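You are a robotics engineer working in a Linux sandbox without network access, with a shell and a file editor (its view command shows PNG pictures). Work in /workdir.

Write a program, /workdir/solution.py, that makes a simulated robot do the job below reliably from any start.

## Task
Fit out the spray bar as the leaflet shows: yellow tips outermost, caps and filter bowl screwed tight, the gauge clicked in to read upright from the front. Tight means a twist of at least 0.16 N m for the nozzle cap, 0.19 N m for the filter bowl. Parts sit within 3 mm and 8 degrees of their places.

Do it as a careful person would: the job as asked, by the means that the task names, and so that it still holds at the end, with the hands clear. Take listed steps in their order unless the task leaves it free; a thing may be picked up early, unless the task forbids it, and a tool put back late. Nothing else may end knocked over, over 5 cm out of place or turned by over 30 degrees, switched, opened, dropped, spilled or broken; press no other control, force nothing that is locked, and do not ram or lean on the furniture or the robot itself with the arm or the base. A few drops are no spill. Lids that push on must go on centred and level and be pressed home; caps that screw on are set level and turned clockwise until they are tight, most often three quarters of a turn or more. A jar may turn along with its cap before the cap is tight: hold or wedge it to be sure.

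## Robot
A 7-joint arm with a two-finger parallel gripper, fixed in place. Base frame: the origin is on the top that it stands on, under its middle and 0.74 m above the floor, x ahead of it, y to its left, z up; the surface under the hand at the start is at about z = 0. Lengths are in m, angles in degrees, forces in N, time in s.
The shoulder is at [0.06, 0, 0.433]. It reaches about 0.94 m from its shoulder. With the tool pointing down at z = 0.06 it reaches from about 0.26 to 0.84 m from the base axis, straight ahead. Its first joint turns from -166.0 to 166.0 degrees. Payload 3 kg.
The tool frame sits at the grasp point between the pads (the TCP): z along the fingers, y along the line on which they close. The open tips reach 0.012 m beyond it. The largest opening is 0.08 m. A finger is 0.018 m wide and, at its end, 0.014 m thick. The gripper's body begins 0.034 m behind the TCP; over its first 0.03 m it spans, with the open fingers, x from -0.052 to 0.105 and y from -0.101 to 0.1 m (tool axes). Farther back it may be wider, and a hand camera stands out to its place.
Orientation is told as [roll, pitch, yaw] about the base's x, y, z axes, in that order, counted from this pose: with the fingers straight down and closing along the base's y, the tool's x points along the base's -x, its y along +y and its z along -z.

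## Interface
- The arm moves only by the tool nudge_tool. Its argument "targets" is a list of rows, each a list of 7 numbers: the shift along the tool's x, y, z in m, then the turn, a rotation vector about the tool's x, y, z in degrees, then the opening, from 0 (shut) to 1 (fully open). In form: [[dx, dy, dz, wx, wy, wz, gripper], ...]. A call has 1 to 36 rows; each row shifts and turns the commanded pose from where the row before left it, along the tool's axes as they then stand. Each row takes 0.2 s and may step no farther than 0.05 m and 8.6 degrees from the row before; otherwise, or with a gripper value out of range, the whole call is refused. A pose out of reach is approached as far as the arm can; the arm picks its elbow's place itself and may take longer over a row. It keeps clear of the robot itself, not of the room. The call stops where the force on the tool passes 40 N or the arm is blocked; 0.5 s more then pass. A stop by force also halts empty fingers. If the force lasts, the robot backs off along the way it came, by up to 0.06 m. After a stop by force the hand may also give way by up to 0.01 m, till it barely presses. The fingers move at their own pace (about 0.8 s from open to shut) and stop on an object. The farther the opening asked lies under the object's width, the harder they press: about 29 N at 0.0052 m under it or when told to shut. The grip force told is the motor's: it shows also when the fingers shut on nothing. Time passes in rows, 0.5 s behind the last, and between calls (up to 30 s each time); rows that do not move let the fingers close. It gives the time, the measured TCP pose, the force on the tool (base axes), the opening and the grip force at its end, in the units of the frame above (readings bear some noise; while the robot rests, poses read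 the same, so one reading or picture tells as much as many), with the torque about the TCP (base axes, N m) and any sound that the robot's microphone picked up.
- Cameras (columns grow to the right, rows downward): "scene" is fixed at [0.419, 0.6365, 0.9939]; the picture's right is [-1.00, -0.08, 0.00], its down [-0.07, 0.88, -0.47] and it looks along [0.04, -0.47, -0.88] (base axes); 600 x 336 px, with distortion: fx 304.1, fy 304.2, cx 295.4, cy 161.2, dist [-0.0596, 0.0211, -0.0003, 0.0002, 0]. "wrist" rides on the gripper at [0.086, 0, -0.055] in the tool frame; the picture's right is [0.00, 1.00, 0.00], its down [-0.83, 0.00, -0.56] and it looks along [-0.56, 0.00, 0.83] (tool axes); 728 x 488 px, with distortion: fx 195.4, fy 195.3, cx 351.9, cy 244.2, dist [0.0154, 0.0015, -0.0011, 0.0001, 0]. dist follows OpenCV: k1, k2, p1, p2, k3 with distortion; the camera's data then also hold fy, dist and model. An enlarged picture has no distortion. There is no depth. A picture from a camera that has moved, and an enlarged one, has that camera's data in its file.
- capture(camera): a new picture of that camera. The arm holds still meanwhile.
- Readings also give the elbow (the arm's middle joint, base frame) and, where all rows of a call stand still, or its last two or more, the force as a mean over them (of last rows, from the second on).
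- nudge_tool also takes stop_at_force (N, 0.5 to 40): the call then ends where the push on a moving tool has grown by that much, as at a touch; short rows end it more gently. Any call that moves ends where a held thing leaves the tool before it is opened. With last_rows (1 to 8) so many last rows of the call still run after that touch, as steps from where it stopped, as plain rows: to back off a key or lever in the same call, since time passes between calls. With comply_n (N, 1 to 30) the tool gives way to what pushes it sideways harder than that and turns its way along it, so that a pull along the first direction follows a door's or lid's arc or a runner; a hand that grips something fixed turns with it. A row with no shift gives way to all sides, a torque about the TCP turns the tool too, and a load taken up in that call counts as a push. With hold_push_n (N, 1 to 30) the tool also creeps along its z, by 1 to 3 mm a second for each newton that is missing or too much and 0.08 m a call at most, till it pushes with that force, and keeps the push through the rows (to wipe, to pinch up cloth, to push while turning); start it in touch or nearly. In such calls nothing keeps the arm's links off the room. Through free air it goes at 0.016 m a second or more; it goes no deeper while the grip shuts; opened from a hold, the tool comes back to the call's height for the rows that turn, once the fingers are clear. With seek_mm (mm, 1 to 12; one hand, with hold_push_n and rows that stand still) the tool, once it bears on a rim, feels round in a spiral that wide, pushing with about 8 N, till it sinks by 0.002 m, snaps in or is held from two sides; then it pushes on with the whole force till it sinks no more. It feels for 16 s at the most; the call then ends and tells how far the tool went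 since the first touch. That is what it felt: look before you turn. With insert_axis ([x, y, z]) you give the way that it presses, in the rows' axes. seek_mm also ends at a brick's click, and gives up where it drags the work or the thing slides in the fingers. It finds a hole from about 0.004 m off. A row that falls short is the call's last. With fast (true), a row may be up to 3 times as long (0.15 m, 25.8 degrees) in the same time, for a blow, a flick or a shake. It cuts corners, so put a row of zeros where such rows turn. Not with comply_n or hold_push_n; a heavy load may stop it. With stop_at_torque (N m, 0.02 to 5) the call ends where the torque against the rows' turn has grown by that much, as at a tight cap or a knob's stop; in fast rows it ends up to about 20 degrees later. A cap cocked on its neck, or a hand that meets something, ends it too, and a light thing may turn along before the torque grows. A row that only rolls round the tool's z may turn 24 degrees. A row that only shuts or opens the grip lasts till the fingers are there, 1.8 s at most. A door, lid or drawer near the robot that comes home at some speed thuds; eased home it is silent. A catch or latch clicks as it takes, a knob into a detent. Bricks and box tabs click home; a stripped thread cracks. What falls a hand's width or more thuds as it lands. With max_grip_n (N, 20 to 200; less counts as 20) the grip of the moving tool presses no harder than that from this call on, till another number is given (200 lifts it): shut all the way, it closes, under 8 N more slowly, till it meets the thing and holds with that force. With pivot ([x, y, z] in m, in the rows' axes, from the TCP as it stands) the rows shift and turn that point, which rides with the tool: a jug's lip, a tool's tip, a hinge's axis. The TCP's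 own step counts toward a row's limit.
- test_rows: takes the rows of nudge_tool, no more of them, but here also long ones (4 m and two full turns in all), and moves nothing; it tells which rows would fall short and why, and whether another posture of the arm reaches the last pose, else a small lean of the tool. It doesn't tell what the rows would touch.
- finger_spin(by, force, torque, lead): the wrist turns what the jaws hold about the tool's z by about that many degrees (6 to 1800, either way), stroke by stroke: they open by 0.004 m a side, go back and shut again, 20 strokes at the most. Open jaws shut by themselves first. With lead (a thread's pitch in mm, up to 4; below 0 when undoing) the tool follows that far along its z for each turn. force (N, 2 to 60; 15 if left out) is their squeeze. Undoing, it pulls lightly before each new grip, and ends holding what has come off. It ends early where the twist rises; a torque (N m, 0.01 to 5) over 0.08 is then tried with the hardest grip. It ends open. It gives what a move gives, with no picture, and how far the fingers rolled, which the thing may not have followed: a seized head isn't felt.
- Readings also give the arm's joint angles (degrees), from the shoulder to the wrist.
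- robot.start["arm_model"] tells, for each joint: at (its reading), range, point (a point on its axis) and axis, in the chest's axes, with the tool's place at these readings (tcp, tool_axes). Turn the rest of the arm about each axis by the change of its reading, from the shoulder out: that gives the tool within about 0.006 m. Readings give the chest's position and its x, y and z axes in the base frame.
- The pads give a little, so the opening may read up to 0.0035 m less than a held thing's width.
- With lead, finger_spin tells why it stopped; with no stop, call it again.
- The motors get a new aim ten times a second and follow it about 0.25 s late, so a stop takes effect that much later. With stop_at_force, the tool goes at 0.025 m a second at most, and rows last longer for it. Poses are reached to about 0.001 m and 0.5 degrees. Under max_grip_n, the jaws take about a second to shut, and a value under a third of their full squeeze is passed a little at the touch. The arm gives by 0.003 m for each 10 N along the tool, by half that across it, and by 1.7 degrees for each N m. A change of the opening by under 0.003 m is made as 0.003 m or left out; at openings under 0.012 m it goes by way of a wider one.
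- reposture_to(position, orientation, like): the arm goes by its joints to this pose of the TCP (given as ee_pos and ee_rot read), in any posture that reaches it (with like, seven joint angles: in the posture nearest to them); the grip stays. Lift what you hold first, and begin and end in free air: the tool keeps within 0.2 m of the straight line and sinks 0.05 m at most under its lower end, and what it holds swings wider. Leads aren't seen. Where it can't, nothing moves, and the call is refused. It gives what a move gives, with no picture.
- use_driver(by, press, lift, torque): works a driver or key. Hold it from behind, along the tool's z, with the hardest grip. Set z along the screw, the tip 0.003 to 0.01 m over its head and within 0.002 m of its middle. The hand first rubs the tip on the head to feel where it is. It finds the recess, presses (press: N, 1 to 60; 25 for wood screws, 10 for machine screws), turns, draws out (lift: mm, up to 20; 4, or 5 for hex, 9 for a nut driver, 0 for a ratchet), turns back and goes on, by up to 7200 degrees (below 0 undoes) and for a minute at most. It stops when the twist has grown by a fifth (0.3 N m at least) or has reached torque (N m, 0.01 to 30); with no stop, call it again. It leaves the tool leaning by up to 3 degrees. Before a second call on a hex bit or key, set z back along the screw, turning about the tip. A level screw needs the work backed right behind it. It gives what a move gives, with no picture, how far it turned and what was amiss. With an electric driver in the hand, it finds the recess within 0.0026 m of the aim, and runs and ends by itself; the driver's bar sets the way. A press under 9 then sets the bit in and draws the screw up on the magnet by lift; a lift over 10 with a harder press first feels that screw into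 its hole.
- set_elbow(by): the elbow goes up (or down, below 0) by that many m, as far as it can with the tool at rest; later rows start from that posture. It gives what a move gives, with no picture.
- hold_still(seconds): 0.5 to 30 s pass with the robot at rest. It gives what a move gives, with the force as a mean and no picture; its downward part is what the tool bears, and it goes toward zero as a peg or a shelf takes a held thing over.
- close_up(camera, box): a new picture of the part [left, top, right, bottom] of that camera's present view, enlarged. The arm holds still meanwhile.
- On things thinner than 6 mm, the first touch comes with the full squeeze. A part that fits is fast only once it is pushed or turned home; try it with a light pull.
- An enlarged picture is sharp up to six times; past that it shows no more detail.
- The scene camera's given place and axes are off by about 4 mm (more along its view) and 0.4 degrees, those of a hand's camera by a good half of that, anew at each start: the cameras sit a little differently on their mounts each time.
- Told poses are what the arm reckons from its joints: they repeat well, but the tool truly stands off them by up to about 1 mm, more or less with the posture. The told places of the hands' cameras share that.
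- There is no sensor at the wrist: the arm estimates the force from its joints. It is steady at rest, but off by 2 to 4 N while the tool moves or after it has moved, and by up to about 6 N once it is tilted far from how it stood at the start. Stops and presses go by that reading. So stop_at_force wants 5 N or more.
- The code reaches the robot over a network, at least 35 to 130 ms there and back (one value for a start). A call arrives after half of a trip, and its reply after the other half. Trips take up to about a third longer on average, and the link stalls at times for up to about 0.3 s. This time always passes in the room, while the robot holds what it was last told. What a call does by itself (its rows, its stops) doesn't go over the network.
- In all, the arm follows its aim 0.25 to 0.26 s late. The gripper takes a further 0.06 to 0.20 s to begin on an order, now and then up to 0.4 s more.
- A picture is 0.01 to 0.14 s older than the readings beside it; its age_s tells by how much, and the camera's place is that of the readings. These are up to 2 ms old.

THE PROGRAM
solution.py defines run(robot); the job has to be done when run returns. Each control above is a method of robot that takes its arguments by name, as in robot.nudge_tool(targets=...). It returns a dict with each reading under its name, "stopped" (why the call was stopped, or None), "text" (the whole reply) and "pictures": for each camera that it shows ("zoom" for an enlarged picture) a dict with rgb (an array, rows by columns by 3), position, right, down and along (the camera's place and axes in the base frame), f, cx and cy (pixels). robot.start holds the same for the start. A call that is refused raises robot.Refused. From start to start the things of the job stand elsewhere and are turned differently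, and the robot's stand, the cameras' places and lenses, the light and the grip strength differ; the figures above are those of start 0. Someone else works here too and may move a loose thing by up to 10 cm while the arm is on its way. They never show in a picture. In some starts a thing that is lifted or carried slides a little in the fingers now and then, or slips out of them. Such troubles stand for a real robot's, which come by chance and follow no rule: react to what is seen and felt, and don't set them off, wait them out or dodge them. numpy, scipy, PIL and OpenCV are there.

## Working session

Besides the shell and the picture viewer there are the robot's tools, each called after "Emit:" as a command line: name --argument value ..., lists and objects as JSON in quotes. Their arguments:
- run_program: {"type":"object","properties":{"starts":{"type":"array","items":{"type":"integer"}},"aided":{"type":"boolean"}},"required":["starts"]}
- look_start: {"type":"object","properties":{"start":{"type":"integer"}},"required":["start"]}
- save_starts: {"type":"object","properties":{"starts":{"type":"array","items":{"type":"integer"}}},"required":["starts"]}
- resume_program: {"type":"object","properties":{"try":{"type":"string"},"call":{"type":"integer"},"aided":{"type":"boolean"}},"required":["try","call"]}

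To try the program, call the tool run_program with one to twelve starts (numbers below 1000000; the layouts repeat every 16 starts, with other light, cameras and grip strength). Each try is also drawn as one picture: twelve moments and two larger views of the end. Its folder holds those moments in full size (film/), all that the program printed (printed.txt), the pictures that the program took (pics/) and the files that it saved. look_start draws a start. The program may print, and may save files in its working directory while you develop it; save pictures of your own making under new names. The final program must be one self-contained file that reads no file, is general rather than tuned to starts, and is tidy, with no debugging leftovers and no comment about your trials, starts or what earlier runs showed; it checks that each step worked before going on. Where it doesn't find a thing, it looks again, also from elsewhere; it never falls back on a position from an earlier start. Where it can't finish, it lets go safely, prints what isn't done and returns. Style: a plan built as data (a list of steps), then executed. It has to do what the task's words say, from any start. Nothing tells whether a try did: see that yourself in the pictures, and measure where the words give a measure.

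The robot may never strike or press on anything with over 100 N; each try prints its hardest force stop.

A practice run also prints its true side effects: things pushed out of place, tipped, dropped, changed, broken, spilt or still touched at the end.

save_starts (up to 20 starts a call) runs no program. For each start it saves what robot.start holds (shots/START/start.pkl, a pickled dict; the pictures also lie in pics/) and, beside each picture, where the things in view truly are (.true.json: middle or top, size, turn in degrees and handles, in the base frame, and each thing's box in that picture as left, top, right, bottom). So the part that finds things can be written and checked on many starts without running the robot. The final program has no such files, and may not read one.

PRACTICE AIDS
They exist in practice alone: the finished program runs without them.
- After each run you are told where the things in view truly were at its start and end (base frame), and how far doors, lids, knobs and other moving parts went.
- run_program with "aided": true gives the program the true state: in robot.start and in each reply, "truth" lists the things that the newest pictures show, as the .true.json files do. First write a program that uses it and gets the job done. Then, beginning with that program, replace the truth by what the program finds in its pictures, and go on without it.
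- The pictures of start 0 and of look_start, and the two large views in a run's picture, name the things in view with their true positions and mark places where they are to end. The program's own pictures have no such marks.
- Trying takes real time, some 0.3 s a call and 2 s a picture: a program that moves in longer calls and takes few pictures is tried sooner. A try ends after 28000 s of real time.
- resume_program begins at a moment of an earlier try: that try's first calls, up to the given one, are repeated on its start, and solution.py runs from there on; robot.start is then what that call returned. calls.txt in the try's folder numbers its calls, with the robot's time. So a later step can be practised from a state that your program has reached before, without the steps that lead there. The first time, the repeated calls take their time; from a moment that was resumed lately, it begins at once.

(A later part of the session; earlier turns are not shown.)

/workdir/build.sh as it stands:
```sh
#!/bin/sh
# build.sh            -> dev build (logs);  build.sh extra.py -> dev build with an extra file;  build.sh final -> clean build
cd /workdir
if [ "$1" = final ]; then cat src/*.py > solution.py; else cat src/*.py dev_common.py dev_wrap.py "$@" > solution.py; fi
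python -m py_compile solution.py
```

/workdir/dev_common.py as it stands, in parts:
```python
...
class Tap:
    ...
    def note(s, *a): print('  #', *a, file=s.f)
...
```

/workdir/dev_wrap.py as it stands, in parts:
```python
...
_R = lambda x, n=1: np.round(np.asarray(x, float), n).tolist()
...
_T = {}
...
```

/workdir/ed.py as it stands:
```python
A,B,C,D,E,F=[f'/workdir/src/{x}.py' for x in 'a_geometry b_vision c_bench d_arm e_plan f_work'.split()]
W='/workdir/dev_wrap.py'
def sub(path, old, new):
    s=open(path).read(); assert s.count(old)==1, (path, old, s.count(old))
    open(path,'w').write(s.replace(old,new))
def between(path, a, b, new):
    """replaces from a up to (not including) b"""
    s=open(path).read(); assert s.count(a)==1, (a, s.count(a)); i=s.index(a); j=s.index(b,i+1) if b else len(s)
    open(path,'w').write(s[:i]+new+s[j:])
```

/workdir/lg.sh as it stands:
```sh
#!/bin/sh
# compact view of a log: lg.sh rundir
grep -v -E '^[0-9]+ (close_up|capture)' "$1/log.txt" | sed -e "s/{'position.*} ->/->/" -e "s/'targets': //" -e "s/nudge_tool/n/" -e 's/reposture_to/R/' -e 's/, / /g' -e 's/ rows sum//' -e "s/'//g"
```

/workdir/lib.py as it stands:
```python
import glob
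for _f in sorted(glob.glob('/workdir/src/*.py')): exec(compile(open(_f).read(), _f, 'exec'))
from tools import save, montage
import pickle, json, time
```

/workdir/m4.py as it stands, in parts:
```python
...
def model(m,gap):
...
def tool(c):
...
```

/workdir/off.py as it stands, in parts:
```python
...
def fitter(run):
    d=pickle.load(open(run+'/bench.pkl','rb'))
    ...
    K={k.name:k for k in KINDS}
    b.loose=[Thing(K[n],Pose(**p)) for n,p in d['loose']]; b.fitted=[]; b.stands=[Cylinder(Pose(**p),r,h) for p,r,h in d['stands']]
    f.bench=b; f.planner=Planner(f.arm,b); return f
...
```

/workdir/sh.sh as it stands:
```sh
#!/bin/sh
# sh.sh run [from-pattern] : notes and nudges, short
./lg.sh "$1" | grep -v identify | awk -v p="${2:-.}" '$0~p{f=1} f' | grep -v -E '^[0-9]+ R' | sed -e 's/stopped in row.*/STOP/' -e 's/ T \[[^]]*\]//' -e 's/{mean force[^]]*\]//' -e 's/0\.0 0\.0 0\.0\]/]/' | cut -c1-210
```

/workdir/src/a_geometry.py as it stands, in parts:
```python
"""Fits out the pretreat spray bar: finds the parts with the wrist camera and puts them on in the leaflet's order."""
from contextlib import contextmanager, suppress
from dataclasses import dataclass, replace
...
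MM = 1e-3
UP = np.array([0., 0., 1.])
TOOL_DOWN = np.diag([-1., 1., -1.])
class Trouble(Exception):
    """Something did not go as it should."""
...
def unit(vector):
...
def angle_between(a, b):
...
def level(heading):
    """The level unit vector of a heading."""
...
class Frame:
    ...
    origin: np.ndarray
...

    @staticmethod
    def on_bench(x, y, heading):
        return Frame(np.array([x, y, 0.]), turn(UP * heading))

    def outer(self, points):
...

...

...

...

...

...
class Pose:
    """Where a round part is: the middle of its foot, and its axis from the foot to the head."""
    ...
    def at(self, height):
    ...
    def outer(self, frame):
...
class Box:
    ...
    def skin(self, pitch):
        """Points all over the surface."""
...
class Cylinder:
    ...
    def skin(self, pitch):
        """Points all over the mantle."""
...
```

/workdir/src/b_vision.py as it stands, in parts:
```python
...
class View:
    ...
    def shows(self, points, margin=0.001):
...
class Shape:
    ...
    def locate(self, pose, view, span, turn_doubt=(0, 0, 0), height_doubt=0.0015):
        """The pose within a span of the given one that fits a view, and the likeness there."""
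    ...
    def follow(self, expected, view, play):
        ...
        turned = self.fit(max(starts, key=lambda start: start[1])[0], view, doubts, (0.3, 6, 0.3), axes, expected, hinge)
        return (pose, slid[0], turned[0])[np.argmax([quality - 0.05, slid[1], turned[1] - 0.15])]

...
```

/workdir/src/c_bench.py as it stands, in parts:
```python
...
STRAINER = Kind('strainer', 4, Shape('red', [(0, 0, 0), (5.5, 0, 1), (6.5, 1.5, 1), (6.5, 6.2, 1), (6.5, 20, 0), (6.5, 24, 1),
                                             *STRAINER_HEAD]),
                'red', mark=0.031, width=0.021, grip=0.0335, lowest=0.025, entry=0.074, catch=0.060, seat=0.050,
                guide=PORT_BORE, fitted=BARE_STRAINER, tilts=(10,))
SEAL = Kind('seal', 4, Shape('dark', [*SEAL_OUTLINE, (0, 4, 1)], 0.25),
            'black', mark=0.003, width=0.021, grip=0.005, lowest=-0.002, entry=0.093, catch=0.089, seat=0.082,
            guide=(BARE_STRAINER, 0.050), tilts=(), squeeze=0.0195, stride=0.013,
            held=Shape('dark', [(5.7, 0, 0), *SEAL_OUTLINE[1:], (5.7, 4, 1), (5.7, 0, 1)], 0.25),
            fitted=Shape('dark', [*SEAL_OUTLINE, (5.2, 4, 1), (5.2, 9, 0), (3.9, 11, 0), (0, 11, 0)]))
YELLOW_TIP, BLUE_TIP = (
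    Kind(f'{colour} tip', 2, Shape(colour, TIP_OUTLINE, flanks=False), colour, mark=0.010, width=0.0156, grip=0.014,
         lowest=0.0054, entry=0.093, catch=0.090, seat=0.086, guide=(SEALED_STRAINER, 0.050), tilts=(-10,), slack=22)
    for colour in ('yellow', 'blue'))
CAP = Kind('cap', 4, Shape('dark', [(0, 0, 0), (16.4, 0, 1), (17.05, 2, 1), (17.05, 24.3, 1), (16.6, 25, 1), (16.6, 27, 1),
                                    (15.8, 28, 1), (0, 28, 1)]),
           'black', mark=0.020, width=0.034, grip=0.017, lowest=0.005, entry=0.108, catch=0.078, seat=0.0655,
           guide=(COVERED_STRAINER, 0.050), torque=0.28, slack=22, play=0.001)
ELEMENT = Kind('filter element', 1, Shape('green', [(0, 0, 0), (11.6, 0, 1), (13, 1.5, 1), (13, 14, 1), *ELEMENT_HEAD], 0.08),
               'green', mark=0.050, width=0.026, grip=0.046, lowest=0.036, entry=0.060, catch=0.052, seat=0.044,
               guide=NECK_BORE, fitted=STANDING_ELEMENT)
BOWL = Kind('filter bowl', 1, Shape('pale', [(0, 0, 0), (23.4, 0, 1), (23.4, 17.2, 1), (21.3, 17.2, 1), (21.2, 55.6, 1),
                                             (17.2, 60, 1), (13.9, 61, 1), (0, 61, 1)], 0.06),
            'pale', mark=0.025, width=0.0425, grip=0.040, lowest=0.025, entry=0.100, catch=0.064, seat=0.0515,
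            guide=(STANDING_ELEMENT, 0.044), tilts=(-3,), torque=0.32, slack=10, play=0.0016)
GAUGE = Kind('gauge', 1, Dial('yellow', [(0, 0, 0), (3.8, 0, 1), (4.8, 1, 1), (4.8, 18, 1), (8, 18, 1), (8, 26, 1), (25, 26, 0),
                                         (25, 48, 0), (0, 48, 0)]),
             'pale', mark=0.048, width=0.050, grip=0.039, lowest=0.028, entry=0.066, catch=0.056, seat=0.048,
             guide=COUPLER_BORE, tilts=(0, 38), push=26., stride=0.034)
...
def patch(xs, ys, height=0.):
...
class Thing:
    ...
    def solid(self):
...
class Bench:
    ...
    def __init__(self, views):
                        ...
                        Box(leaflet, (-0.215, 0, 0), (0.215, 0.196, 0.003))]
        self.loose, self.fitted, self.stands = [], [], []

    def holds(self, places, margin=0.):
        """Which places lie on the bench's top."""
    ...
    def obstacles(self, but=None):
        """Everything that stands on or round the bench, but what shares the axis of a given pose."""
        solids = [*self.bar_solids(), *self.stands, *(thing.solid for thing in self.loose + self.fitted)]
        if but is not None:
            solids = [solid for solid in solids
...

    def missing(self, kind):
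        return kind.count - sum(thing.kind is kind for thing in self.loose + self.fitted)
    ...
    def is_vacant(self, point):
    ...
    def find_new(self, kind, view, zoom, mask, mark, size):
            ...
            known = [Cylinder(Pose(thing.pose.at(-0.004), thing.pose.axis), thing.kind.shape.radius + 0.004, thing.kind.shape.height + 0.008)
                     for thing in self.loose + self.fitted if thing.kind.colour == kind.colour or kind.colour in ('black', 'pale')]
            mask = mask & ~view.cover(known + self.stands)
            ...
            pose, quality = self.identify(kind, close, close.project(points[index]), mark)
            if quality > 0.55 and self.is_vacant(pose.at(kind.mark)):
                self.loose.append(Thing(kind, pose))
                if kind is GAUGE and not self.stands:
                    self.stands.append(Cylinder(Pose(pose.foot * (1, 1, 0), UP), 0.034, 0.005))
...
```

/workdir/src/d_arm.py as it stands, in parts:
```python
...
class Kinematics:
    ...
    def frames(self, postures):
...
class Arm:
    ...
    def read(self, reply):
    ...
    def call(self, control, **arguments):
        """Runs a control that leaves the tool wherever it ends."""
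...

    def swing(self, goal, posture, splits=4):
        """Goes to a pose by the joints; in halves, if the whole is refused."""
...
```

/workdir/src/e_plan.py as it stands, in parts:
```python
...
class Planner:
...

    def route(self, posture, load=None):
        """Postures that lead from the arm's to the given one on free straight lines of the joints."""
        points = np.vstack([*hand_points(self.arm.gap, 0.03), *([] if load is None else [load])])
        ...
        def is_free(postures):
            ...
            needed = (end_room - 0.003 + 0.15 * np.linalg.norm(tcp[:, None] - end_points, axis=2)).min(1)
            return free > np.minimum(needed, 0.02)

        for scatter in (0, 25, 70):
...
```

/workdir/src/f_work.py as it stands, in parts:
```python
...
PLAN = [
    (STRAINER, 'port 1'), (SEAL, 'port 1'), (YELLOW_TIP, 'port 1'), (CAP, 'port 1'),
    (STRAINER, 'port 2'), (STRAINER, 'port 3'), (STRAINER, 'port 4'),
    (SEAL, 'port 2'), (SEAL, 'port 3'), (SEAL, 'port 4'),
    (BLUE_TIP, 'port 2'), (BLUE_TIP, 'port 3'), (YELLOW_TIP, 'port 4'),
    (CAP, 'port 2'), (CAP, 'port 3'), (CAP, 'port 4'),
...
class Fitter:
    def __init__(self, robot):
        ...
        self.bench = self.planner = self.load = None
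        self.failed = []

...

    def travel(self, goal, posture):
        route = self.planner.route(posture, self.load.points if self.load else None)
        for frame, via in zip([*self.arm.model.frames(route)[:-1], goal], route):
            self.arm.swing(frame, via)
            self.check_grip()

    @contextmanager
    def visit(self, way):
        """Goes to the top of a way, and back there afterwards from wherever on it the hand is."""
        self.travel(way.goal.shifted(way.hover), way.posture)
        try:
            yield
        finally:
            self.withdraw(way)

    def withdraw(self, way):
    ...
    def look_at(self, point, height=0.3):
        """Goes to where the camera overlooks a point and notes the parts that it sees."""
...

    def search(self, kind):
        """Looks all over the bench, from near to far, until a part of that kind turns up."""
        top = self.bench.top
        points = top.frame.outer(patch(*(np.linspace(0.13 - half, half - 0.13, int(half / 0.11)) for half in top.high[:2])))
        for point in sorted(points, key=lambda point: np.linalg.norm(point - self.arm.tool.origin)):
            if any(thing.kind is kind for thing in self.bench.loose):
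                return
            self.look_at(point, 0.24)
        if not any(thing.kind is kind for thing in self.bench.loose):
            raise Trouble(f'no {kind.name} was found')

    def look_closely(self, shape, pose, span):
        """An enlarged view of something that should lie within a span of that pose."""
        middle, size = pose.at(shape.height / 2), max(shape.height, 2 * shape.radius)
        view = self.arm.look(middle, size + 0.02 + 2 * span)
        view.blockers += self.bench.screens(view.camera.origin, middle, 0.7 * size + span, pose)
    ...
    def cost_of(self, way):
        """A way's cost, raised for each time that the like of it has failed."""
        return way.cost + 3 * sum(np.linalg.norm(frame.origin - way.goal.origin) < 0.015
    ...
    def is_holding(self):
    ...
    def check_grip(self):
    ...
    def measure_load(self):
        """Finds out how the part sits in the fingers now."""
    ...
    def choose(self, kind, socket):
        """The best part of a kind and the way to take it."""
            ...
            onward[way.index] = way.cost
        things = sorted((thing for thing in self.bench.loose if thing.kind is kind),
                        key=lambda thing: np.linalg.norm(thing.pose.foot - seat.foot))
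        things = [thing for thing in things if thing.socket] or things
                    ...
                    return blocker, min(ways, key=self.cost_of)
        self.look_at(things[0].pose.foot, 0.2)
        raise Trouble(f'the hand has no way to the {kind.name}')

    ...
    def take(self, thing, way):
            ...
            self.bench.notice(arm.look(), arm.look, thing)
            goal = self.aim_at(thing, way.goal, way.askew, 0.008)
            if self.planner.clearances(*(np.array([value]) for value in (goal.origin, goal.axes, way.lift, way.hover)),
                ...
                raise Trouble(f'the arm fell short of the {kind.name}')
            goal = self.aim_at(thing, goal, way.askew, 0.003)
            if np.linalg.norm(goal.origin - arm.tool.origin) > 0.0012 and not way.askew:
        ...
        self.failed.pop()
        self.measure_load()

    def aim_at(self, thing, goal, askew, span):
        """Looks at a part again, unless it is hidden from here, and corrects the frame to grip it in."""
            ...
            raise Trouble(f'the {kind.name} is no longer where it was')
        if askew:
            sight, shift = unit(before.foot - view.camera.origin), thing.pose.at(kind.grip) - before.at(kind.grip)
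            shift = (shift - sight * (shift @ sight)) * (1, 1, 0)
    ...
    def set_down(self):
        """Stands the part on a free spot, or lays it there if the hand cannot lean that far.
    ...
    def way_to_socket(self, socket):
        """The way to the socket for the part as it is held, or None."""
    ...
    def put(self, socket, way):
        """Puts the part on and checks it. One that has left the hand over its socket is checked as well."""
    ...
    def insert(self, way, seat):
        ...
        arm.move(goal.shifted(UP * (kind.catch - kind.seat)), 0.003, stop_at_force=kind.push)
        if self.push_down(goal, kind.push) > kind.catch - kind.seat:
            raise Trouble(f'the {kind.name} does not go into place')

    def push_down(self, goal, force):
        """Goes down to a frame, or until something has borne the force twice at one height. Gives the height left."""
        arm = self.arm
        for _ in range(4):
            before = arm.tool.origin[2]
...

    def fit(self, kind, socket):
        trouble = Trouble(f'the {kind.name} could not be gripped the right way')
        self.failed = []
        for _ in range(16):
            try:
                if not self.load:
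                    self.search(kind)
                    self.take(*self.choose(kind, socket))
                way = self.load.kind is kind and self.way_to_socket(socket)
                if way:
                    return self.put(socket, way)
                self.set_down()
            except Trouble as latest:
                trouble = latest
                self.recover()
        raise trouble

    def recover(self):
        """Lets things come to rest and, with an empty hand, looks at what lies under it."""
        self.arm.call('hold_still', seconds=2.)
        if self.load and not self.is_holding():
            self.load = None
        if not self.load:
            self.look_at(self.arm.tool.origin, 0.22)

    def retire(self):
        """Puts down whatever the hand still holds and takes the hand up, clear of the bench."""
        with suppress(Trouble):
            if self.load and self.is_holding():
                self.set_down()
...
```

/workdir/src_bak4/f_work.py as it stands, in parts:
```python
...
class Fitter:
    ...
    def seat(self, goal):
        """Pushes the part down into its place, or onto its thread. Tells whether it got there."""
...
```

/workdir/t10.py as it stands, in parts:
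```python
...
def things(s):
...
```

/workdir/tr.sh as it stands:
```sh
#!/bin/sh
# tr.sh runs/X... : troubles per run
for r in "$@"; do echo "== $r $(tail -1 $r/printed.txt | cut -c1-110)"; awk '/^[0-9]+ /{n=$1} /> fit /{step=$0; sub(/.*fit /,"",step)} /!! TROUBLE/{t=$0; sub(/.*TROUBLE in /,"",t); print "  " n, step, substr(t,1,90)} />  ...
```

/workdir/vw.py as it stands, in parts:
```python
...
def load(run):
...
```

```bash
cd /workdir && cp -r src src_bak6 && python - <<'EOF'
from ed import *
# 1 follow
sub(B,"""        return (pose, slid[0], turned[0])[np.argmax([quality - 0.05, slid[1], turned[1] - 0.15])]""",
"""        unlikely = 0.15 + angle_between(turned[0].axis, expected.axis) / 100
        return (pose, slid[0], turned[0])[np.argmax([quality - 0.05, slid[1], turned[1] - unlikely])]""")
# 2 bowl rest
sub(C,"tilts=(-3,), torque=0.32","tilts=(-3, -56), torque=0.32")
# 3 phantoms
sub(C,"self.loose, self.fitted, self.stands = [], [], []","self.loose, self.fitted, self.doubted, self.stands = [], [], [], []")
sub(C,"*(thing.solid for thing in self.loose + self.fitted)]\n        if but","*(thing.solid for thing in self.loose + self.fitted + self.doubted)]\n        if but")
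sub(C,"""                     for thing in self.loose + self.fitted if thing.kind.colour == kind.colour or kind.colour in ('black', 'pale')]""",
"""                     for thing in self.loose + self.fitted + self.doubted
                     if thing.kind.colour == kind.colour or kind.colour in ('black', 'pale')]""")
sub(C,"""            if quality > 0.55 and self.is_vacant(pose.at(kind.mark)):
                self.loose.append(Thing(kind, pose))
""","""            thing = Thing(kind, pose)
            if quality > 0.55 and self.is_vacant(pose.at(kind.mark)) and view.shows(thing.solid.skin(0.01)).mean() > 0.6 \\
                    and self.holds(pose.at(kind.shape.height / 2)[None, :2], 0.008)[0]:
                self.loose.append(thing)
""")
sub(C,"""    def missing(self, kind):""","""    def at_hand(self, kind):
        return [thing for thing in self.loose if thing.kind is kind]

    def missing(self, kind):""")
between(F,"    def search(self, kind):","    def look_closely(",'''    def search(self, kind):
        """Looks all over the bench, from near to far, until a part of that kind turns up; last at those that were doubted."""
        bench, top = self.bench, self.bench.top
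        points = top.frame.outer(patch(*(np.linspace(0.13 - half, half - 0.13, int(half / 0.11)) for half in top.high[:2])))
        points += self.planner.chance.normal(0, 0.025, points.shape) * (1, 1, 0)
        for point in sorted(points, key=lambda point: np.linalg.norm(point - self.arm.tool.origin)):
            if bench.at_hand(kind):
                return
            self.look_at(point, 0.24)
        while bench.doubted and not bench.at_hand(kind):
            self.look_at(bench.doubted.pop().pose.foot, 0.2)
        if not bench.at_hand(kind):
            raise Trouble(f'no {kind.name} was found')

''')
sub(F,"""        things = sorted((thing for thing in self.bench.loose if thing.kind is kind),
                        key=lambda thing: np.linalg.norm(thing.pose.foot - seat.foot))""",
"""        things = sorted(self.bench.at_hand(kind), key=lambda thing: np.linalg.norm(thing.pose.foot - seat.foot))""")
sub(F,"""        self.look_at(things[0].pose.foot, 0.2)
        raise Trouble(f'the hand has no way""","""        self.bench.loose.remove(things[0])
        self.bench.doubted.append(things[0])
        raise Trouble(f'the hand has no way""")
# 5 second look
sub(F,"goal = self.aim_at(thing, way.goal, way.askew, 0.008)","goal = self.aim_at(thing, way.goal, way.askew, again=False)")
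sub(F,"goal = self.aim_at(thing, goal, way.askew, 0.003)","goal = self.aim_at(thing, goal, way.askew, again=True)")
between(F,"    def aim_at(self","        if askew:\n            sight",'''    def aim_at(self, thing, goal, askew, again):
        """Looks at a part, unless it is hidden from here, and corrects the frame to grip it in."""
        kind, shape, before, span = thing.kind, thing.shape, thing.pose, 0.003 if again else 0.008
        view = self.look_closely(shape, before, span)
        if view.shows(thing.solid.skin(0.005)).mean() < 0.4:
            return goal
        pose, likeness = shape.locate(before, view, span, (0, 0, 0) if abs(before.axis[2]) > 0.999 else (2, 2, 4))
        if likeness < (0.25 if again else 0.5):
            self.bench.loose.remove(thing)
            raise Trouble(f'the {kind.name} is no longer where it was')
        if again and likeness < 0.6:
            return goal
        thing.pose = pose
''')
s=open(F).read().replace('self.failed','self.tried'); open(F,'w').write(s)
sub(F,"        self.tried.pop()\n        self.measure_load()","        self.measure_load()")
sub(F,"raised for each time that the like of it has failed.","raised for each time that the like of it was tried in this step.")
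# 6 refusals
between(D,"    def swing(self","    @staticmethod\n    def told_camera",'''    def swing(self, goal, posture, splits=3):
        """Goes to a pose by the joints; in halves, if the whole is refused. Tells whether the arm got there."""
        angles = Rotation.from_matrix(goal.axes @ TOOL_DOWN).as_euler('xyz', degrees=True)
        try:
            stopped = self.call('reposture_to', position=goal.origin.tolist(), orientation=angles.tolist(),
                                like=posture.tolist())
        except self.robot.Refused:
            halfway = (self.posture + posture) / 2
            return splits > 0 and self.swing(self.model.frames(halfway[None])[0], halfway, splits - 1) \\
                and self.swing(goal, posture, splits - 1)
        if stopped or np.linalg.norm(self.tool.origin - goal.origin) > 5 * MM:
            raise Trouble(f'the arm did not arrive ({stopped})')
        self.aim = goal
        return True

''')
between(F,"    def travel(self","    @contextmanager",'''    def travel(self, goal, posture):
        """Goes to a pose along a free route, and plans anew round any waypoint that the arm refuses."""
        refused = []
        while len(refused) < 5:
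            route = self.planner.route(posture, self.load.points if self.load else None, refused)
            for frame, via in zip([*self.arm.model.frames(route)[:-1], goal], route):
                if not self.arm.swing(frame, via):
                    refused.append((self.arm.posture, via))
                    break
                self.check_grip()
            else:
                return
        raise Trouble('the arm refuses to go there')

''')
sub(F,"and plans anew round any waypoint that the arm refuses","and plans anew when the arm refuses a stretch")
sub(E,"""    def route(self, posture, load=None):
        \"\"\"Postures that lead from the arm's to the given one on free straight lines of the joints.\"\"\"""",
"""    def route(self, posture, load, refused):
        \"\"\"Postures that lead from the arm's to the given one on free straight lines of the joints.
        They keep off the beginnings of the refused stretches.\"\"\"""")
sub(E,"""            return free > np.minimum(needed, 0.02)
""","""            for start, end in refused:
                barrier = start + unit(end - start) * min(10, np.linalg.norm(end - start) / 2)
                free[np.linalg.norm(postures - barrier, axis=1) < 0.9 * np.linalg.norm(barrier - start)] = -1
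            return free > np.minimum(needed, 0.02)
""")
between(F,"    def fit(self, kind, socket):","    def retire(",'''    def fit(self, kind, socket):
        """Takes a part and puts it on, by way of the bench if it needs another grip, for as long as there is hope."""
        self.tried, troubles = [], Counter()
        for _ in range(20):
            try:
                if not self.load:
                    self.search(kind)
                    self.take(*self.choose(kind, socket))
                way = self.load.kind is kind and self.way_to_socket(socket)
                if way:
                    return self.put(socket, way)
                self.set_down()
            except Trouble as trouble:
                troubles[str(trouble)] += 1
                if troubles[str(trouble)] > 7:
                    raise
                self.recover()
        raise Trouble(max(troubles, key=troubles.get, default=f'the {kind.name} could not be gripped the right way'))

    def recover(self):
        """Lets things come to rest and, with an empty hand, looks at what lies under it."""
        self.arm.call('hold_still', seconds=2.)
        if self.load and not self.is_holding():
            self.load = None
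        if not self.load:
            with suppress(Trouble):
                self.look_at(self.arm.tool.origin, 0.22)

''')
sub(A,"from contextlib","from collections import Counter\nfrom contextlib")
# 7 seek
sub(F,"""        if self.push_down(goal, kind.push) > kind.catch - kind.seat:
            raise Trouble(f'the {kind.name} does not go into place')
""","""        if self.push_down(goal, kind.push) > kind.catch - kind.seat:
            arm.call('nudge_tool', targets=[[0.] * 6 + [arm.opening / 0.08]] * 3, hold_push_n=8, seek_mm=4,
                     insert_axis=(-UP @ arm.tool.axes).tolist())
            self.check_grip()
            if self.push_down(goal, kind.push) > kind.catch - kind.seat:
                raise Trouble(f'the {kind.name} does not go into place')
""")
sub('/workdir/off.py',"b.fitted=[];","b.fitted=[]; b.doubted=[];")
EOF
cat > x_seek.py <<'EOF'
PLAN[:] = [(STRAINER, 'port 1'), (SEAL, 'port 1'), (YELLOW_TIP, 'port 1'), (CAP, 'port 1'), (ELEMENT, 'neck'), (BOWL, 'neck'), (GAUGE, 'coupler')]
_ins = Fitter.insert; _rng = np.random.default_rng(1)
def _insert(self, way, seat):
    e = level(_rng.uniform(0, 360)) * (0.0027 if self.load.tries == 1 else 0)
    _T['tap'].note('OFFSET', _R(e * 1e3))
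    return _ins(self, way, Pose(seat.foot + e, seat.axis))
Fitter.insert = _insert
EOF
./build.sh x_seek.py
```

```text
(no output)
```

Emit:
run_program --starts '[0,11]' --aided true

```text
start 0: the program ran to its end; ended at 752 s after 457 calls; force stops 0; side effects: none; picture: runs/036_start0/film.png
truly, at the start (base frame, m): nozzle strainer middle [0.378, 0.166, 0.022], turned 48.0 degrees; nozzle seal middle [0.687, 0.286, 0.017], turned -135.0 degrees; nozzle strainer middle [0.605, 0.024, 0.022], turned 160.0 degrees; nozzle seal middle [0.655, 0.254, 0.017], turned -135.0 degrees; blue spray tip middle [0.196, -0.266, 0.011], turned 174.0 degrees; nozzle strainer middle [0.388, 0.233, 0.022], turned 172.0 degrees; nozzle seal middle [0.623, 0.222, 0.017], turned -135.0 degrees; blue spray tip middle [0.175, -0.215, 0.011], turned -165.0 degrees; nozzle strainer middle [0.829, 0.14, 0.022], turned 47.0 degrees; nozzle seal middle [0.591, 0.19, 0.017], turned -135.0 degrees; yellow spray tip middle [0.056, -0.241, 0.011], turned -132.0 degrees; filter element middle [0.548, 0.387, 0.028], turned -129.0 degrees; nozzle cap middle [0.24, -0.226, 0.014], turned -151.0 degrees; nozzle cap middle [0.14, -0.313, 0.014], turned -141.0 degrees; nozzle cap middle [0.372, -0.352, 0.014], turned -138.0 degrees; nozzle cap middle [0.294, -0.308, 0.014], turned 63.0 degrees
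truly, at the end (base frame, m): nozzle strainer middle [0.378, 0.166, 0.022], turned 48.0 degrees; nozzle seal middle [0.687, 0.286, 0.017], turned -135.0 degrees; yellow spray tip middle [0.469, 0.045, 0.097], turned -169.0 degrees; nozzle seal middle [0.655, 0.254, 0.017], turned -135.0 degrees; blue spray tip middle [0.196, -0.266, 0.011], turned 174.0 degrees; nozzle strainer middle [0.388, 0.233, 0.022], turned 172.0 degrees; nozzle seal middle [0.623, 0.222, 0.017], turned -135.0 degrees; blue spray tip middle [0.175, -0.215, 0.011], turned -165.0 degrees; nozzle strainer middle [0.829, 0.14, 0.022], turned 47.0 degrees; yellow spray tip middle [0.056, -0.241, 0.011], turned -132.0 degrees; filter element middle [0.521, 0.098, 0.072], turned -159.0 degrees; nozzle cap middle [0.469, 0.045, 0.079], turned -175.0 degrees; nozzle cap middle [0.14, -0.313, 0.014], turned -141.0 degrees; nozzle cap middle [0.372, -0.352, 0.014], turned -138.0 degrees; nozzle cap middle [0.294, -0.308, 0.014], turned 63.0 degrees; filter bowl middle [0.521, 0.097, 0.082], turned 167.0 degrees

start 11: the program ran to its end; ended at 901 s after 596 calls; force stops 4, the hardest at 40 N; side effects: none; picture: runs/036_start11/film.png
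truly, at the start (base frame, m): nozzle strainer middle [0.756, 0.093, 0.022], turned -15.0 degrees; nozzle seal middle [0.722, 0.321, 0.017], turned -135.0 degrees; yellow spray tip middle [0.189, -0.066, 0.011], turned -116.0 degrees; nozzle strainer middle [0.85, 0.276, 0.022], turned 82.0 degrees; nozzle seal middle [0.69, 0.289, 0.017], turned -135.0 degrees; blue spray tip middle [0.237, -0.312, 0.011], turned -126.0 degrees; nozzle strainer middle [0.42, 0.363, 0.022], turned -125.0 degrees; nozzle seal middle [0.659, 0.257, 0.017], turned -135.0 degrees; blue spray tip middle [0.242, -0.078, 0.011], turned -117.0 degrees; nozzle strainer middle [0.311, 0.069, 0.022], turned 27.0 degrees; nozzle seal middle [0.627, 0.225, 0.017], turned -135.0 degrees; yellow spray tip middle [0.148, -0.261, 0.011], turned -132.0 degrees; filter element middle [0.499, -0.107, 0.028], turned 117.0 degrees; nozzle cap middle [0.304, -0.176, 0.014], turned -160.0 degrees; nozzle cap middle [0.158, -0.141, 0.014], turned -105.0 degrees; nozzle cap middle [0.276, -0.246, 0.014], turned -132.0 degrees
truly, at the end (base frame, m): nozzle strainer middle [0.756, 0.093, 0.022], turned -15.0 degrees; yellow spray tip middle [0.189, -0.066, 0.011], turned -116.0 degrees; nozzle strainer middle [0.85, 0.276, 0.022], turned 82.0 degrees; blue spray tip middle [0.237, -0.312, 0.011], turned -126.0 degrees; nozzle strainer middle [0.42, 0.363, 0.022], turned -125.0 degrees; blue spray tip middle [0.242, -0.078, 0.011], turned -117.0 degrees; nozzle strainer middle [0.651, 0.01, 0.01], turned -163.0 degrees; nozzle seal middle [0.679, 0.029, 0.002], turned -135.0 degrees; yellow spray tip middle [0.504, 0.08, 0.097], turned -68.0 degrees; filter element middle [0.556, 0.133, 0.072], turned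 137.0 degrees; nozzle cap middle [0.504, 0.08, 0.079], turned 116.0 degrees; nozzle cap middle [0.158, -0.141, 0.014], turned -105.0 degrees; nozzle cap middle [0.276, -0.246, 0.014], turned -132.0 degrees; nozzle cap middle [0.347, -0.328, 0.014], turned -139.0 degrees; filter bowl middle [0.556, 0.132, 0.082], turned -170.0 degrees; pressure gauge middle [0.318, -0.106, 0.072], turned -134.0 degrees
```

```bash
cd /workdir && ./tr.sh runs/036*; for s in 0 11; do grep -h -E "> fit|OFFSET|seek_mm|push_down" runs/036_start$s/log.txt | sed -e "s/{'targets.*insert_axis[^}]*}//" -e 's/ T \[[^]]*\]//' -e "s/{'mean force[^]]*\]//" -e 's/push_down.*->/push/' | cut -c1-330; done
```

```text
== runs/036_start0 
  163 press_home
  293 (filter bowl neck) set_down
     x2
  387 (gauge coupler) take the fingers missed the gauge
== runs/036_start11 
  196 press_home
  203 (seal port 1) put the seal is not in its place
  226 (seal port 1) measure_load the seal slipped out of the fingers
  263 press_home
  268 (seal port 1) put the seal is not in its place
  309 press_home
  315 (seal port 1) put the seal is not in its place
  354 press_home
  513 (filter bowl neck) set_down
  # > fit (strainer port 1)
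  # OFFSET [-2.7, -0.2, 0.0]
  # push 0.00106 
  # > fit (seal port 1)
  # OFFSET [2.6, -0.8, 0.0]
  # push 0.00382 
  # push 0.0031 
  # > fit (yellow tip port 1)
  # OFFSET [1.7, 2.1, 0.0]
  # push -0.000363 
  # > fit (cap port 1)
  # OFFSET [2.6, -0.9, 0.0]
  # push 0.00902 
  # > fit (filter element neck)
  # OFFSET [-1.0, 2.5, 0.0]
  # push 0.0152 
268 nudge_tool  -> 409.3 [0.5215, 0.0982, 0.0937] [0.0, 0.4, 10.0] F [-1.0, 3.5, 2.0] gap 0.025 29.2 stopped in row 3: it sank and bears again, or is held from two sides; the commanded pose is now the measured one ['stopped in row 3: it sank and bears again, or is held from two sides; the commanded pose is now the measured one']
  # push 0.000518 
  # > fit (filter bowl neck)
  # OFFSET [-2.4, 1.3, 0.0]
  # push 0.00972 
  # > fit (gauge coupler)
  # OFFSET [1.3, -2.4, 0.0]
  # push -0.00022 
  # > fit (strainer port 1)
  # OFFSET [-2.7, -0.2, 0.0]
  # push 0.000317 
  # > fit (seal port 1)
  # OFFSET [2.6, -0.8, 0.0]
  # push 0.00425 
  # push 0.0138 
  # OFFSET [1.7, 2.1, 0.0]
  # push -0.00313 
  # push -0.0053 
  # OFFSET [2.6, -0.9, 0.0]
  # push -0.00131 
  # push -0.0027 
  # OFFSET [-1.0, 2.5, 0.0]
  # push 0.00196 
  # push 0.0015 
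  # > fit (yellow tip port 1)
  # OFFSET [-2.4, 1.3, 0.0]
  # push -0.00028 
  # > fit (cap port 1)
  # OFFSET [1.3, -2.4, 0.0]
  # push 0.0163 
424 nudge_tool  -> 481.6 [0.5068, 0.0788, 0.0936] [-0.1, 0.1, 10.0] F [-0.2, 0.9, 1.1] gap 0.0329 26.0 stopped in row 3: the force on the tool passed its limit at 40 N (the readings are from after the stop); the commanded pose is now the measured one ['stopped in row 3: the force on the tool passed its limit at 40 N (the reading
  # push 0.0072 
  # > fit (filter element neck)
  # OFFSET [-2.3, 1.5, 0.0]
  # push 0.0145 
464 nudge_tool  -> 641.8 [0.5566, 0.1334, 0.0931] [0.2, 0.4, 10.1] F [-1.0, 0.3, 3.2] gap 0.0251 25.6 stopped in row 3: it sank and bears again, or is held from two sides; the commanded pose is now the measured one ['stopped in row 3: it sank and bears again, or is held from two sides; the commanded pose is now the measured one'
  # push 0.00046 
  # > fit (filter bowl neck)
  # OFFSET [-2.6, -0.8, 0.0]
  # push 0.00996 
  # > fit (gauge coupler)
  # OFFSET [2.7, 0.5, 0.0]
  # push -0.00193 
```

```bash
cd /workdir && ./sh.sh runs/036_start11 "fit .seal port 1" | awk '/fit .cap port/{exit} {print}' | grep -v -E "hold_still|# notice|> search|> take|> put|way_to" | cut -c1-175 | head -95
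```

```text
  # > fit (seal port 1)
  # > look_at ([0.471 0.066 0.0] 0.24)
146 n {1 [0.0 0.0 0.0 ] g 80.0} -> 134.4 [0.4706 0.0661 0.24] [0.0 14.8 9.2] F [-0.1 1.3 2.0] gap 0.0796 0.1   } 
  # > look_at ([0.569 0.187 0.0] 0.24)
150 n {1 [0.0 0.0 0.0 ] g 80.0} -> 138.0 [0.5692 0.1876 0.2399] [0.0 15.2 20.2] F [0.3 1.1 3.2] gap 0.0796 0.1   } 
  # > look_at ([0.62 -0.16 0.0] 0.24)
154 n {1 [0.0 0.0 0.0 ] g 80.0} -> 143.3 [0.5425 -0.138 0.2397] [0.1 15.2 -15.7] F [0.2 0.4 3.1] gap 0.0796 0.1   } 
  # choose (seal port 1) -> (sealP[627.8 228.0 13.3] Way(at [627.8 228.0 23.3] h20 l-0 hov[0.0 0.0 59.0] c0.68 q[22.0 45.0 -0.0 109.0 0.0 26.0 2.0])) 4.8s
165 n {1 [0.0 0.0 0.0 ] g 32.0} -> 155.4 [0.5426 -0.1379 0.2397] [0.1 15.2 -15.7] F [0.1 0.4 3.0] gap 0.0315 0.1   } 
  # locate SdarkP[627.8 228.0 13.3]->(P[627.8 226.0 14.0] 1) TRUE seal d[-0.8 -1.0 1.0] tilt 0 yaw -135.0
171 n {1 [0.8 -1.9 -0.7 ] g 32.0} -> 160.5 [0.6281 0.2254 0.0831] [0.0 0.2 20.0] F [-0.4 0.4 1.3] gap 0.0315 0.1    
172 n {5 [0.0 0.0 48.7 ] g 32.0 stop_at_force: 10} -> 163.0 [0.6279 0.2258 0.034] [0.0 0.2 20.0] F [0.1 -0.3 1.6] gap 0.0315 0.0    
173 n {3 [0.0 0.0 10.0 ] g 32.0 stop_at_force: 10} -> 164.2 [0.6279 0.2257 0.0243] [0.0 0.2 20.0] F [0.7 -0.1 1.5] gap 0.0315 0.1    
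  # locate SdarkP[627.8 226.0 14.0]->(P[627.3 226.3 15.0] 0.945) TRUE seal d[-0.3 -1.3 -0.0] tilt 0 yaw -135.0
176 n {1 [0.0 0.0 0.0 ] g 19.5} -> 167.1 [0.6278 0.2256 0.0243] [0.0 0.2 20.0] F [0.7 0.0 1.5] gap 0.0207 5.5   } 
177 n {2 [0.0 0.0 -9.3 ] g 19.5 stop_at_force: 18} -> 168.1 [0.6279 0.2259 0.0337] [0.0 0.2 20.0] F [0.5 -0.7 2.1] gap 0.0207 5.4    
178 n {1 [0.0 0.0 0.0 ] g 19.5} -> 168.8 [0.628 0.226 0.0336] [0.0 0.2 20.0] F [0.5 -0.7 2.2] gap 0.0207 5.2   } 
179 n {3 [0.0 0.0 -48.7 ] g 19.5} -> 170.0 [0.6272 0.2257 0.0814] [0.0 0.2 20.0] F [0.1 0.8 1.6] gap 0.0207 5.5    
  # measure_load like 1.00 d[0.2 -0.1 -0.1] P[0.8 -0.0 8.1]ax[0.013 0.0 -1.0] lean -0.7 tilt 0.5 TRUE seal d[0.2 -0.5 -0.4] tilt 1 yaw -135.0
  # measure_load like 1.00 d[0.1 0.2 -0.2] P[0.8 -0.0 8.1]ax[0.013 -0.0 -1.0] lean -0.7 tilt 0.1 TRUE seal d[-0.2 -0.6 -0.8] tilt 1 yaw -145.0
  # locate SredP[505.2 80.1 50.0]->(P[504.2 80.6 50.0] 1) TRUE strainer d[-0.2 -0.6 0.5] tilt 0 yaw 27.0
  # OFFSET [2.6 -0.8 0.0]
188 n {2 [3.3 -0.6 12.0 ] g 19.5} -> 177.5 [0.5076 0.08 0.1048] [-0.1 0.7 10.2] F [-0.7 0.7 2.6] gap 0.0207 5.6    
189 n {3 [-0.1 0.0 8.0 ] g 19.5 stop_at_force: 7.0} -> 178.7 [0.508 0.0798 0.0982] [0.0 0.6 10.2] F [-1.2 1.2 6.0] gap 0.0207 5.8    
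190 n {9 [-0.1 0.0 10.1 ] g 19.5 stop_at_force: 7.0} -> 180.5 [0.5077 0.0804 0.0943] [-0.1 0.7 10.2] F [-0.1 1.4 3.8] gap 0.0202 4.0 STOP
191 n {7 [-0.1 0.0 7.3 -0.1 0.0 0.2] g 19.5 stop_at_force: 7.0} -> 181.9 [0.508 0.0804 0.0943] [-0.1 0.7 10.2] F [0.2 1.2 3.4] gap 0.0202 3.9 STOP
  # push_down (F[507.7 79.9 90.1] h10.0 7) -> 0.00425 
192 n {1 [0.0 0.0 0.0 ] g 32.0} -> 183.1 [0.508 0.0804 0.0942] [-0.1 0.7 10.2] F [0.2 1.0 2.7] gap 0.0322 0.1   } 
193 n {2 [0.1 -0.0 -10.8 ] g 32.0} -> 184.1 [0.5073 0.0799 0.1051] [-0.1 0.7 10.2] F [0.7 0.4 1.5] gap 0.0322 0.0    
194 n {1 [-4.9 -0.0 -12.1 ] g 32.0} -> 184.8 [0.5121 0.0804 0.117] [-0.1 0.7 10.2] F [0.3 1.2 0.7] gap 0.0322 0.0    
  # locate SdarkP[504.2 80.6 82.0]->(P[504.2 79.9 81.7]ax[-0.006 0.001 1.0] 0.633) TRUE seal d[1.8 0.1 3.8] tilt 46 yaw -151.0
  # > press_home (seal P[504.2 80.6 82.0])
198 n {1 [0.0 0.0 0.0 ] g 13.0} -> 188.2 [0.5042 0.0803 0.1278] [0.1 0.2 10.2] F [1.1 1.4 0.7] gap 0.0131 0.0   } 
199 n {31 [0.0 0.0 36.6 ] g 13.0 stop_at_force: 12.0} -> 192.8 [0.5051 0.0804 0.1099] [0.1 0.2 10.2] F [-0.6 1.4 3.7] gap 0.0131 0.1 STOP
200 n {16 [-0.0 -0.0 18.5 0.1 -0.2 0.2] g 13.0 stop_at_force: 12.0} -> 194.5 [0.5049 0.0805 0.1098] [0.2 0.2 10.2] F [-0.4 1.2 4.0] gap 0.0131 0.1 STOP
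  # push_down (F[504.2 80.6 96.0] h10.0 12) -> 0.0138 
201 n {1 [0.0 0.0 -4.2 ] g 13.0} -> 195.3 [0.5039 0.08 0.1131] [0.2 0.2 10.2] F [-0.1 1.1 0.9] gap 0.0131 0.0    
202 n {1 [-1.1 0.3 -0.9 ] g 13.0} -> 196.1 [0.5052 0.0809 0.1145] [0.1 0.2 10.2] F [-0.3 1.1 1.3] gap 0.0131 0.1    
203 n {1 [0.0 0.0 -14.0 ] g 13.0} -> 196.8 [0.505 0.0809 0.1283] [0.1 0.2 10.2] F [-0.9 0.8 0.6] gap 0.0131 0.1    
  # !! TROUBLE in put the seal is not in its place
  # > recover ()
  # > look_at ([0.505 0.081 0.128] 0.22)
206 n {1 [0.0 0.0 0.0 ] g 80.0} -> 202.6 [0.5051 0.0808 0.2199] [0.1 14.8 10.2] F [-1.4 2.1 1.5] gap 0.08 0.0   } 
  # choose (seal port 1) -> (sealP[504.2 79.9 81.7]ax[-0.006 0.001 1.0] Way(at [504.1 79.9 91.8] h40 l-0 hov[0.0 0.0 57.0] c0.06 q[10.0 19.0 -0.0 145.0 0.0 15.0 -30.0])) 5.7s
209 n {1 [0.0 0.0 0.0 ] g 32.0} -> 210.8 [0.5051 0.0809 0.2199] [0.1 14.8 10.2] F [-1.5 2.2 1.5] gap 0.032 0.1   } 
  # locate SdarkP[504.2 79.9 81.7]ax[-0.006 0.001 1.0]->(P[503.5 79.0 84.3]ax[-0.006 0.001 1.0] 0.619) TRUE seal d[2.5 1.0 1.2] tilt 43 yaw -152.0
215 n {1 [1.1 -0.3 -2.6 ] g 32.0} -> 215.6 [0.5034 0.0788 0.1521] [-0.2 0.1 39.8] F [-0.1 1.5 2.5] gap 0.032 0.0    
216 n {5 [0.0 0.0 47.0 ] g 32.0 stop_at_force: 10} -> 218.1 [0.5032 0.079 0.1045] [-0.2 0.2 39.8] F [0.8 0.7 2.6] gap 0.032 0.1    
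217 n {3 [0.0 0.0 10.0 ] g 32.0 stop_at_force: 10} -> 219.2 [0.5031 0.079 0.0946] [-0.2 0.2 39.8] F [0.5 0.5 3.2] gap 0.032 0.1    
  # locate SdarkP[503.5 79.0 84.3]ax[-0.006 0.001 1.0]->(P[504.3 79.8 82.0]ax[-0.006 0.001 1.0] 0.608) TRUE seal d[1.7 0.2 3.5] tilt 43 yaw -152.0
220 n {1 [-1.1 0.0 2.3 ] g 32.0 stop_at_force: 10} -> 221.2 [0.5043 0.0797 0.0924] [-0.2 0.1 39.8] F [-0.1 0.2 3.0] gap 0.032 0.1    
221 n {1 [0.0 0.0 0.0 ] g 19.5} -> 222.2 [0.5042 0.0798 0.0924] [-0.2 0.1 39.8] F [-0.4 0.6 3.1] gap 0.0212 3.4   } 
222 n {2 [0.0 0.0 -9.7 ] g 19.5 stop_at_force: 18} -> 223.2 [0.5037 0.0799 0.1017] [-0.1 0.1 39.8] F [-1.3 1.1 2.8] gap 0.0209 2.5    
223 n {1 [0.0 0.0 0.0 ] g 19.5} -> 223.9 [0.5039 0.0799 0.1016] [-0.1 0.1 39.8] F [-1.4 1.1 2.8] gap 0.0209 2.4   } 
224 n {3 [0.0 0.0 -47.0 ] g 19.5} -> 225.6 [0.5041 0.0797 0.1491] [0.2 -0.1 39.9] F [1.0 1.3 1.9] gap 0.0196 25.7    
  # !! TROUBLE in measure_load the seal slipped out of the fingers
  # > recover ()
  # > look_at ([0.504 0.08 0.149] 0.22)
229 n {1 [0.0 0.0 0.0 ] g 80.0} -> 232.3 [0.5039 0.0795 0.2202] [0.1 15.0 10.2] F [-0.2 2.0 1.4] gap 0.08 0.0    heard: thud thud} 
  # choose (seal port 1) -> (sealP[659.9 260.2 13.2] Way(at [659.9 260.2 23.2] h20 l-0 hov[0.0 0.0 59.0] c0.70 q[23.0 50.0 -0.0 99.0 0.0 31.0 3.0])) 5.6s
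232 n {1 [0.0 0.0 0.0 ] g 32.0} -> 240.3 [0.5039 0.0795 0.2201] [0.1 14.9 10.2] F [-0.2 1.9 1.5] gap 0.032 0.0   } 
  # locate SdarkP[659.9 260.2 13.2]->(P[659.8 258.1 13.9] 1) TRUE seal d[-0.8 -1.1 1.1] tilt 0 yaw -135.0
238 n {1 [0.8 -1.9 -0.6 ] g 32.0} -> 245.5 [0.6599 0.2584 0.0823] [0.0 -0.1 20.0] F [-0.6 1.0 1.6] gap 0.032 0.1    
239 n {5 [0.0 0.0 48.8 ] g 32.0 stop_at_force: 10} -> 248.0 [0.66 0.2578 0.0337] [0.0 -0.1 20.0] F [-0.3 1.7 2.4] gap 0.032 0.0    
240 n {3 [0.0 0.0 10.0 ] g 32.0 stop_at_force: 10} -> 249.2 [0.66 0.2579 0.0238] [0.0 -0.1 20.0] F [-1.1 0.9 2.5] gap 0.032 0.0    
  # locate SdarkP[659.8 258.1 13.9]->(P[658.9 258.1 14.9] 0.941) TRUE seal d[0.1 -1.1 0.1] tilt 0 yaw -135.0
243 n {1 [0.8 0.3 -1.0 ] g 32.0 stop_at_force: 10} -> 251.3 [0.6586 0.2582 0.0249] [0.0 -0.1 20.0] F [-1.0 1.0 2.4] gap 0.032 0.1    
244 n {1 [0.0 0.0 0.0 ] g 19.5} -> 252.9 [0.6586 0.2581 0.0247] [0.0 -0.1 20.0] F [-1.0 1.0 2.4] gap 0.0207 5.3   } 
245 n {2 [0.0 0.0 -8.3 ] g 19.5 stop_at_force: 18} -> 253.9 [0.6589 0.2582 0.0329] [0.0 -0.1 20.0] F [-0.5 1.0 1.5] gap 0.0207 5.2    
246 n {1 [0.0 0.0 0.0 ] g 19.5} -> 254.7 [0.6589 0.2582 0.0328] [0.0 -0.1 20.0] F [-0.6 1.0 1.5] gap 0.0207 5.8   } 
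247 n {3 [0.0 0.0 -48.8 ] g 19.5} -> 255.9 [0.6579 0.2576 0.082] [0.0 -0.1 20.0] F [-0.8 0.2 1.5] gap 0.0207 5.6    
  # measure_load like 1.00 d[0.1 -0.3 -0.2] P[0.2 -0.0 8.3]ax[0.007 0.0 -1.0] lean -0.4 tilt 0.5 TRUE seal d[0.0 -0.7 -0.7] tilt 1 yaw -135.0
  # measure_load like 0.99 d[-0.0 0.4 -0.1] P[0.2 0.0 8.3]ax[0.007 -0.0 -1.0] lean -0.4 tilt 0.2 TRUE seal d[0.3 -0.6 -0.1] tilt 1 yaw -176.0
  # locate SredP[505.2 80.1 50.0]->(P[503.9 80.0 50.0] 0) TRUE none
  # OFFSET [1.7 2.1 0.0]
256 n {2 [4.1 2.6 12.0 0.0 -0.0 -0.0] g 19.5} -> 263.8 [0.5075 0.0823 0.1051] [0.0 0.2 -20.2] F [0.2 0.4 3.1] gap 0.0207 5.3    
257 n {3 [-0.1 -0.0 8.0 ] g 19.5 stop_at_force: 7.0} -> 264.9 [0.5072 0.0822 0.0973] [0.0 0.2 -20.2] F [0.3 0.6 3.8] gap 0.0207 5.7    
258 n {9 [-0.1 -0.0 10.1 ] g 19.5 stop_at_force: 7.0} -> 267.3 [0.5068 0.0819 0.0872] [0.0 0.2 -20.2] F [0.6 0.7 3.5] gap 0.0207 5.4    
  # push_down (F[507.1 82.1 90.3] h340.0 7) -> -0.00313 
259 n {1 [0.0 0.0 0.0 ] g 32.0} -> 268.3 [0.5068 0.0819 0.0872] [0.0 0.2 -20.2] F [0.6 0.8 3.6] gap 0.0317 0.0   } 
260 n {3 [0.1 0.0 -18.1 ] g 32.0} -> 269.5 [0.5067 0.082 0.1056] [0.0 0.2 -20.2] F [-1.4 0.6 2.2] gap 0.0317 0.1    
261 n {1 [-4.9 -0.0 -12.0 ] g 32.0} -> 270.2 [0.5118 0.0799 0.1177] [0.0 0.2 -20.2] F [-0.9 1.0 1.8] gap 0.0317 0.0    
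  # locate SdarkP[505.2 80.1 82.0]->(P[505.8 82.9 80.6]ax[-0.021 0.006 1.0] 0.327) TRUE seal d[0.3 -1.9 -10.1] tilt 0 yaw -176.0
  # > press_home (seal P[505.2 80.1 82.0])
265 n {1 [0.0 0.0 0.0 ] g 13.0} -> 274.2 [0.5051 0.0796 0.1282] [0.0 0.2 10.1] F [0.5 2.1 2.4] gap 0.0126 0.0   } 
266 n {31 [0.0 0.0 36.6 ] g 13.0 stop_at_force: 12.0} -> 281.0 [0.5056 0.08 0.0907] [0.0 0.2 10.1] F [-0.3 1.8 3.2] gap 0.0126 0.0    
  # push_down (F[505.2 80.1 96.0] h10.0 12) -> -0.0053 
267 n {3 [0.0 0.0 -22.6 ] g 13.0} -> 282.1 [0.5052 0.0797 0.1131] [0.0 0.2 10.1] F [-0.2 1.8 2.0] gap 0.0126 0.1    
268 n {1 [0.0 0.0 -14.0 ] g 13.0} -> 282.9 [0.5047 0.08 0.1276] [0.0 0.0 10.1] F [-0.4 1.8 2.1] gap 0.0126 0.1    
  # !! TROUBLE in put the seal is not in its place
  # > recover ()
  # > look_at ([0.505 0.08 0.127] 0.22)
271 n {1 [0.0 0.0 0.0 ] g 80.0} -> 288.7 [0.5047 0.0795 0.2197] [0.0 14.9 10.1] F [-0.3 0.2 1.5] gap 0.08 0.0   } 
  # choose (seal port 1) -> (sealP[691.8 292.3 13.3] Way(at [691.8 292.3 23.3] h20 l-0 hov[0.0 0.0 59.0] c0.69 q[25.0 56.0 -0.0 86.0 -0.0 38.0 5.0])) 5.0s
274 n {1 [0.0 0.0 0.0 ] g 32.0} -> 296.1 [0.5047 0.0795 0.2196] [0.0 14.9 10.1] F [-0.4 0.1 1.6] gap 0.0324 0.0   } 
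```

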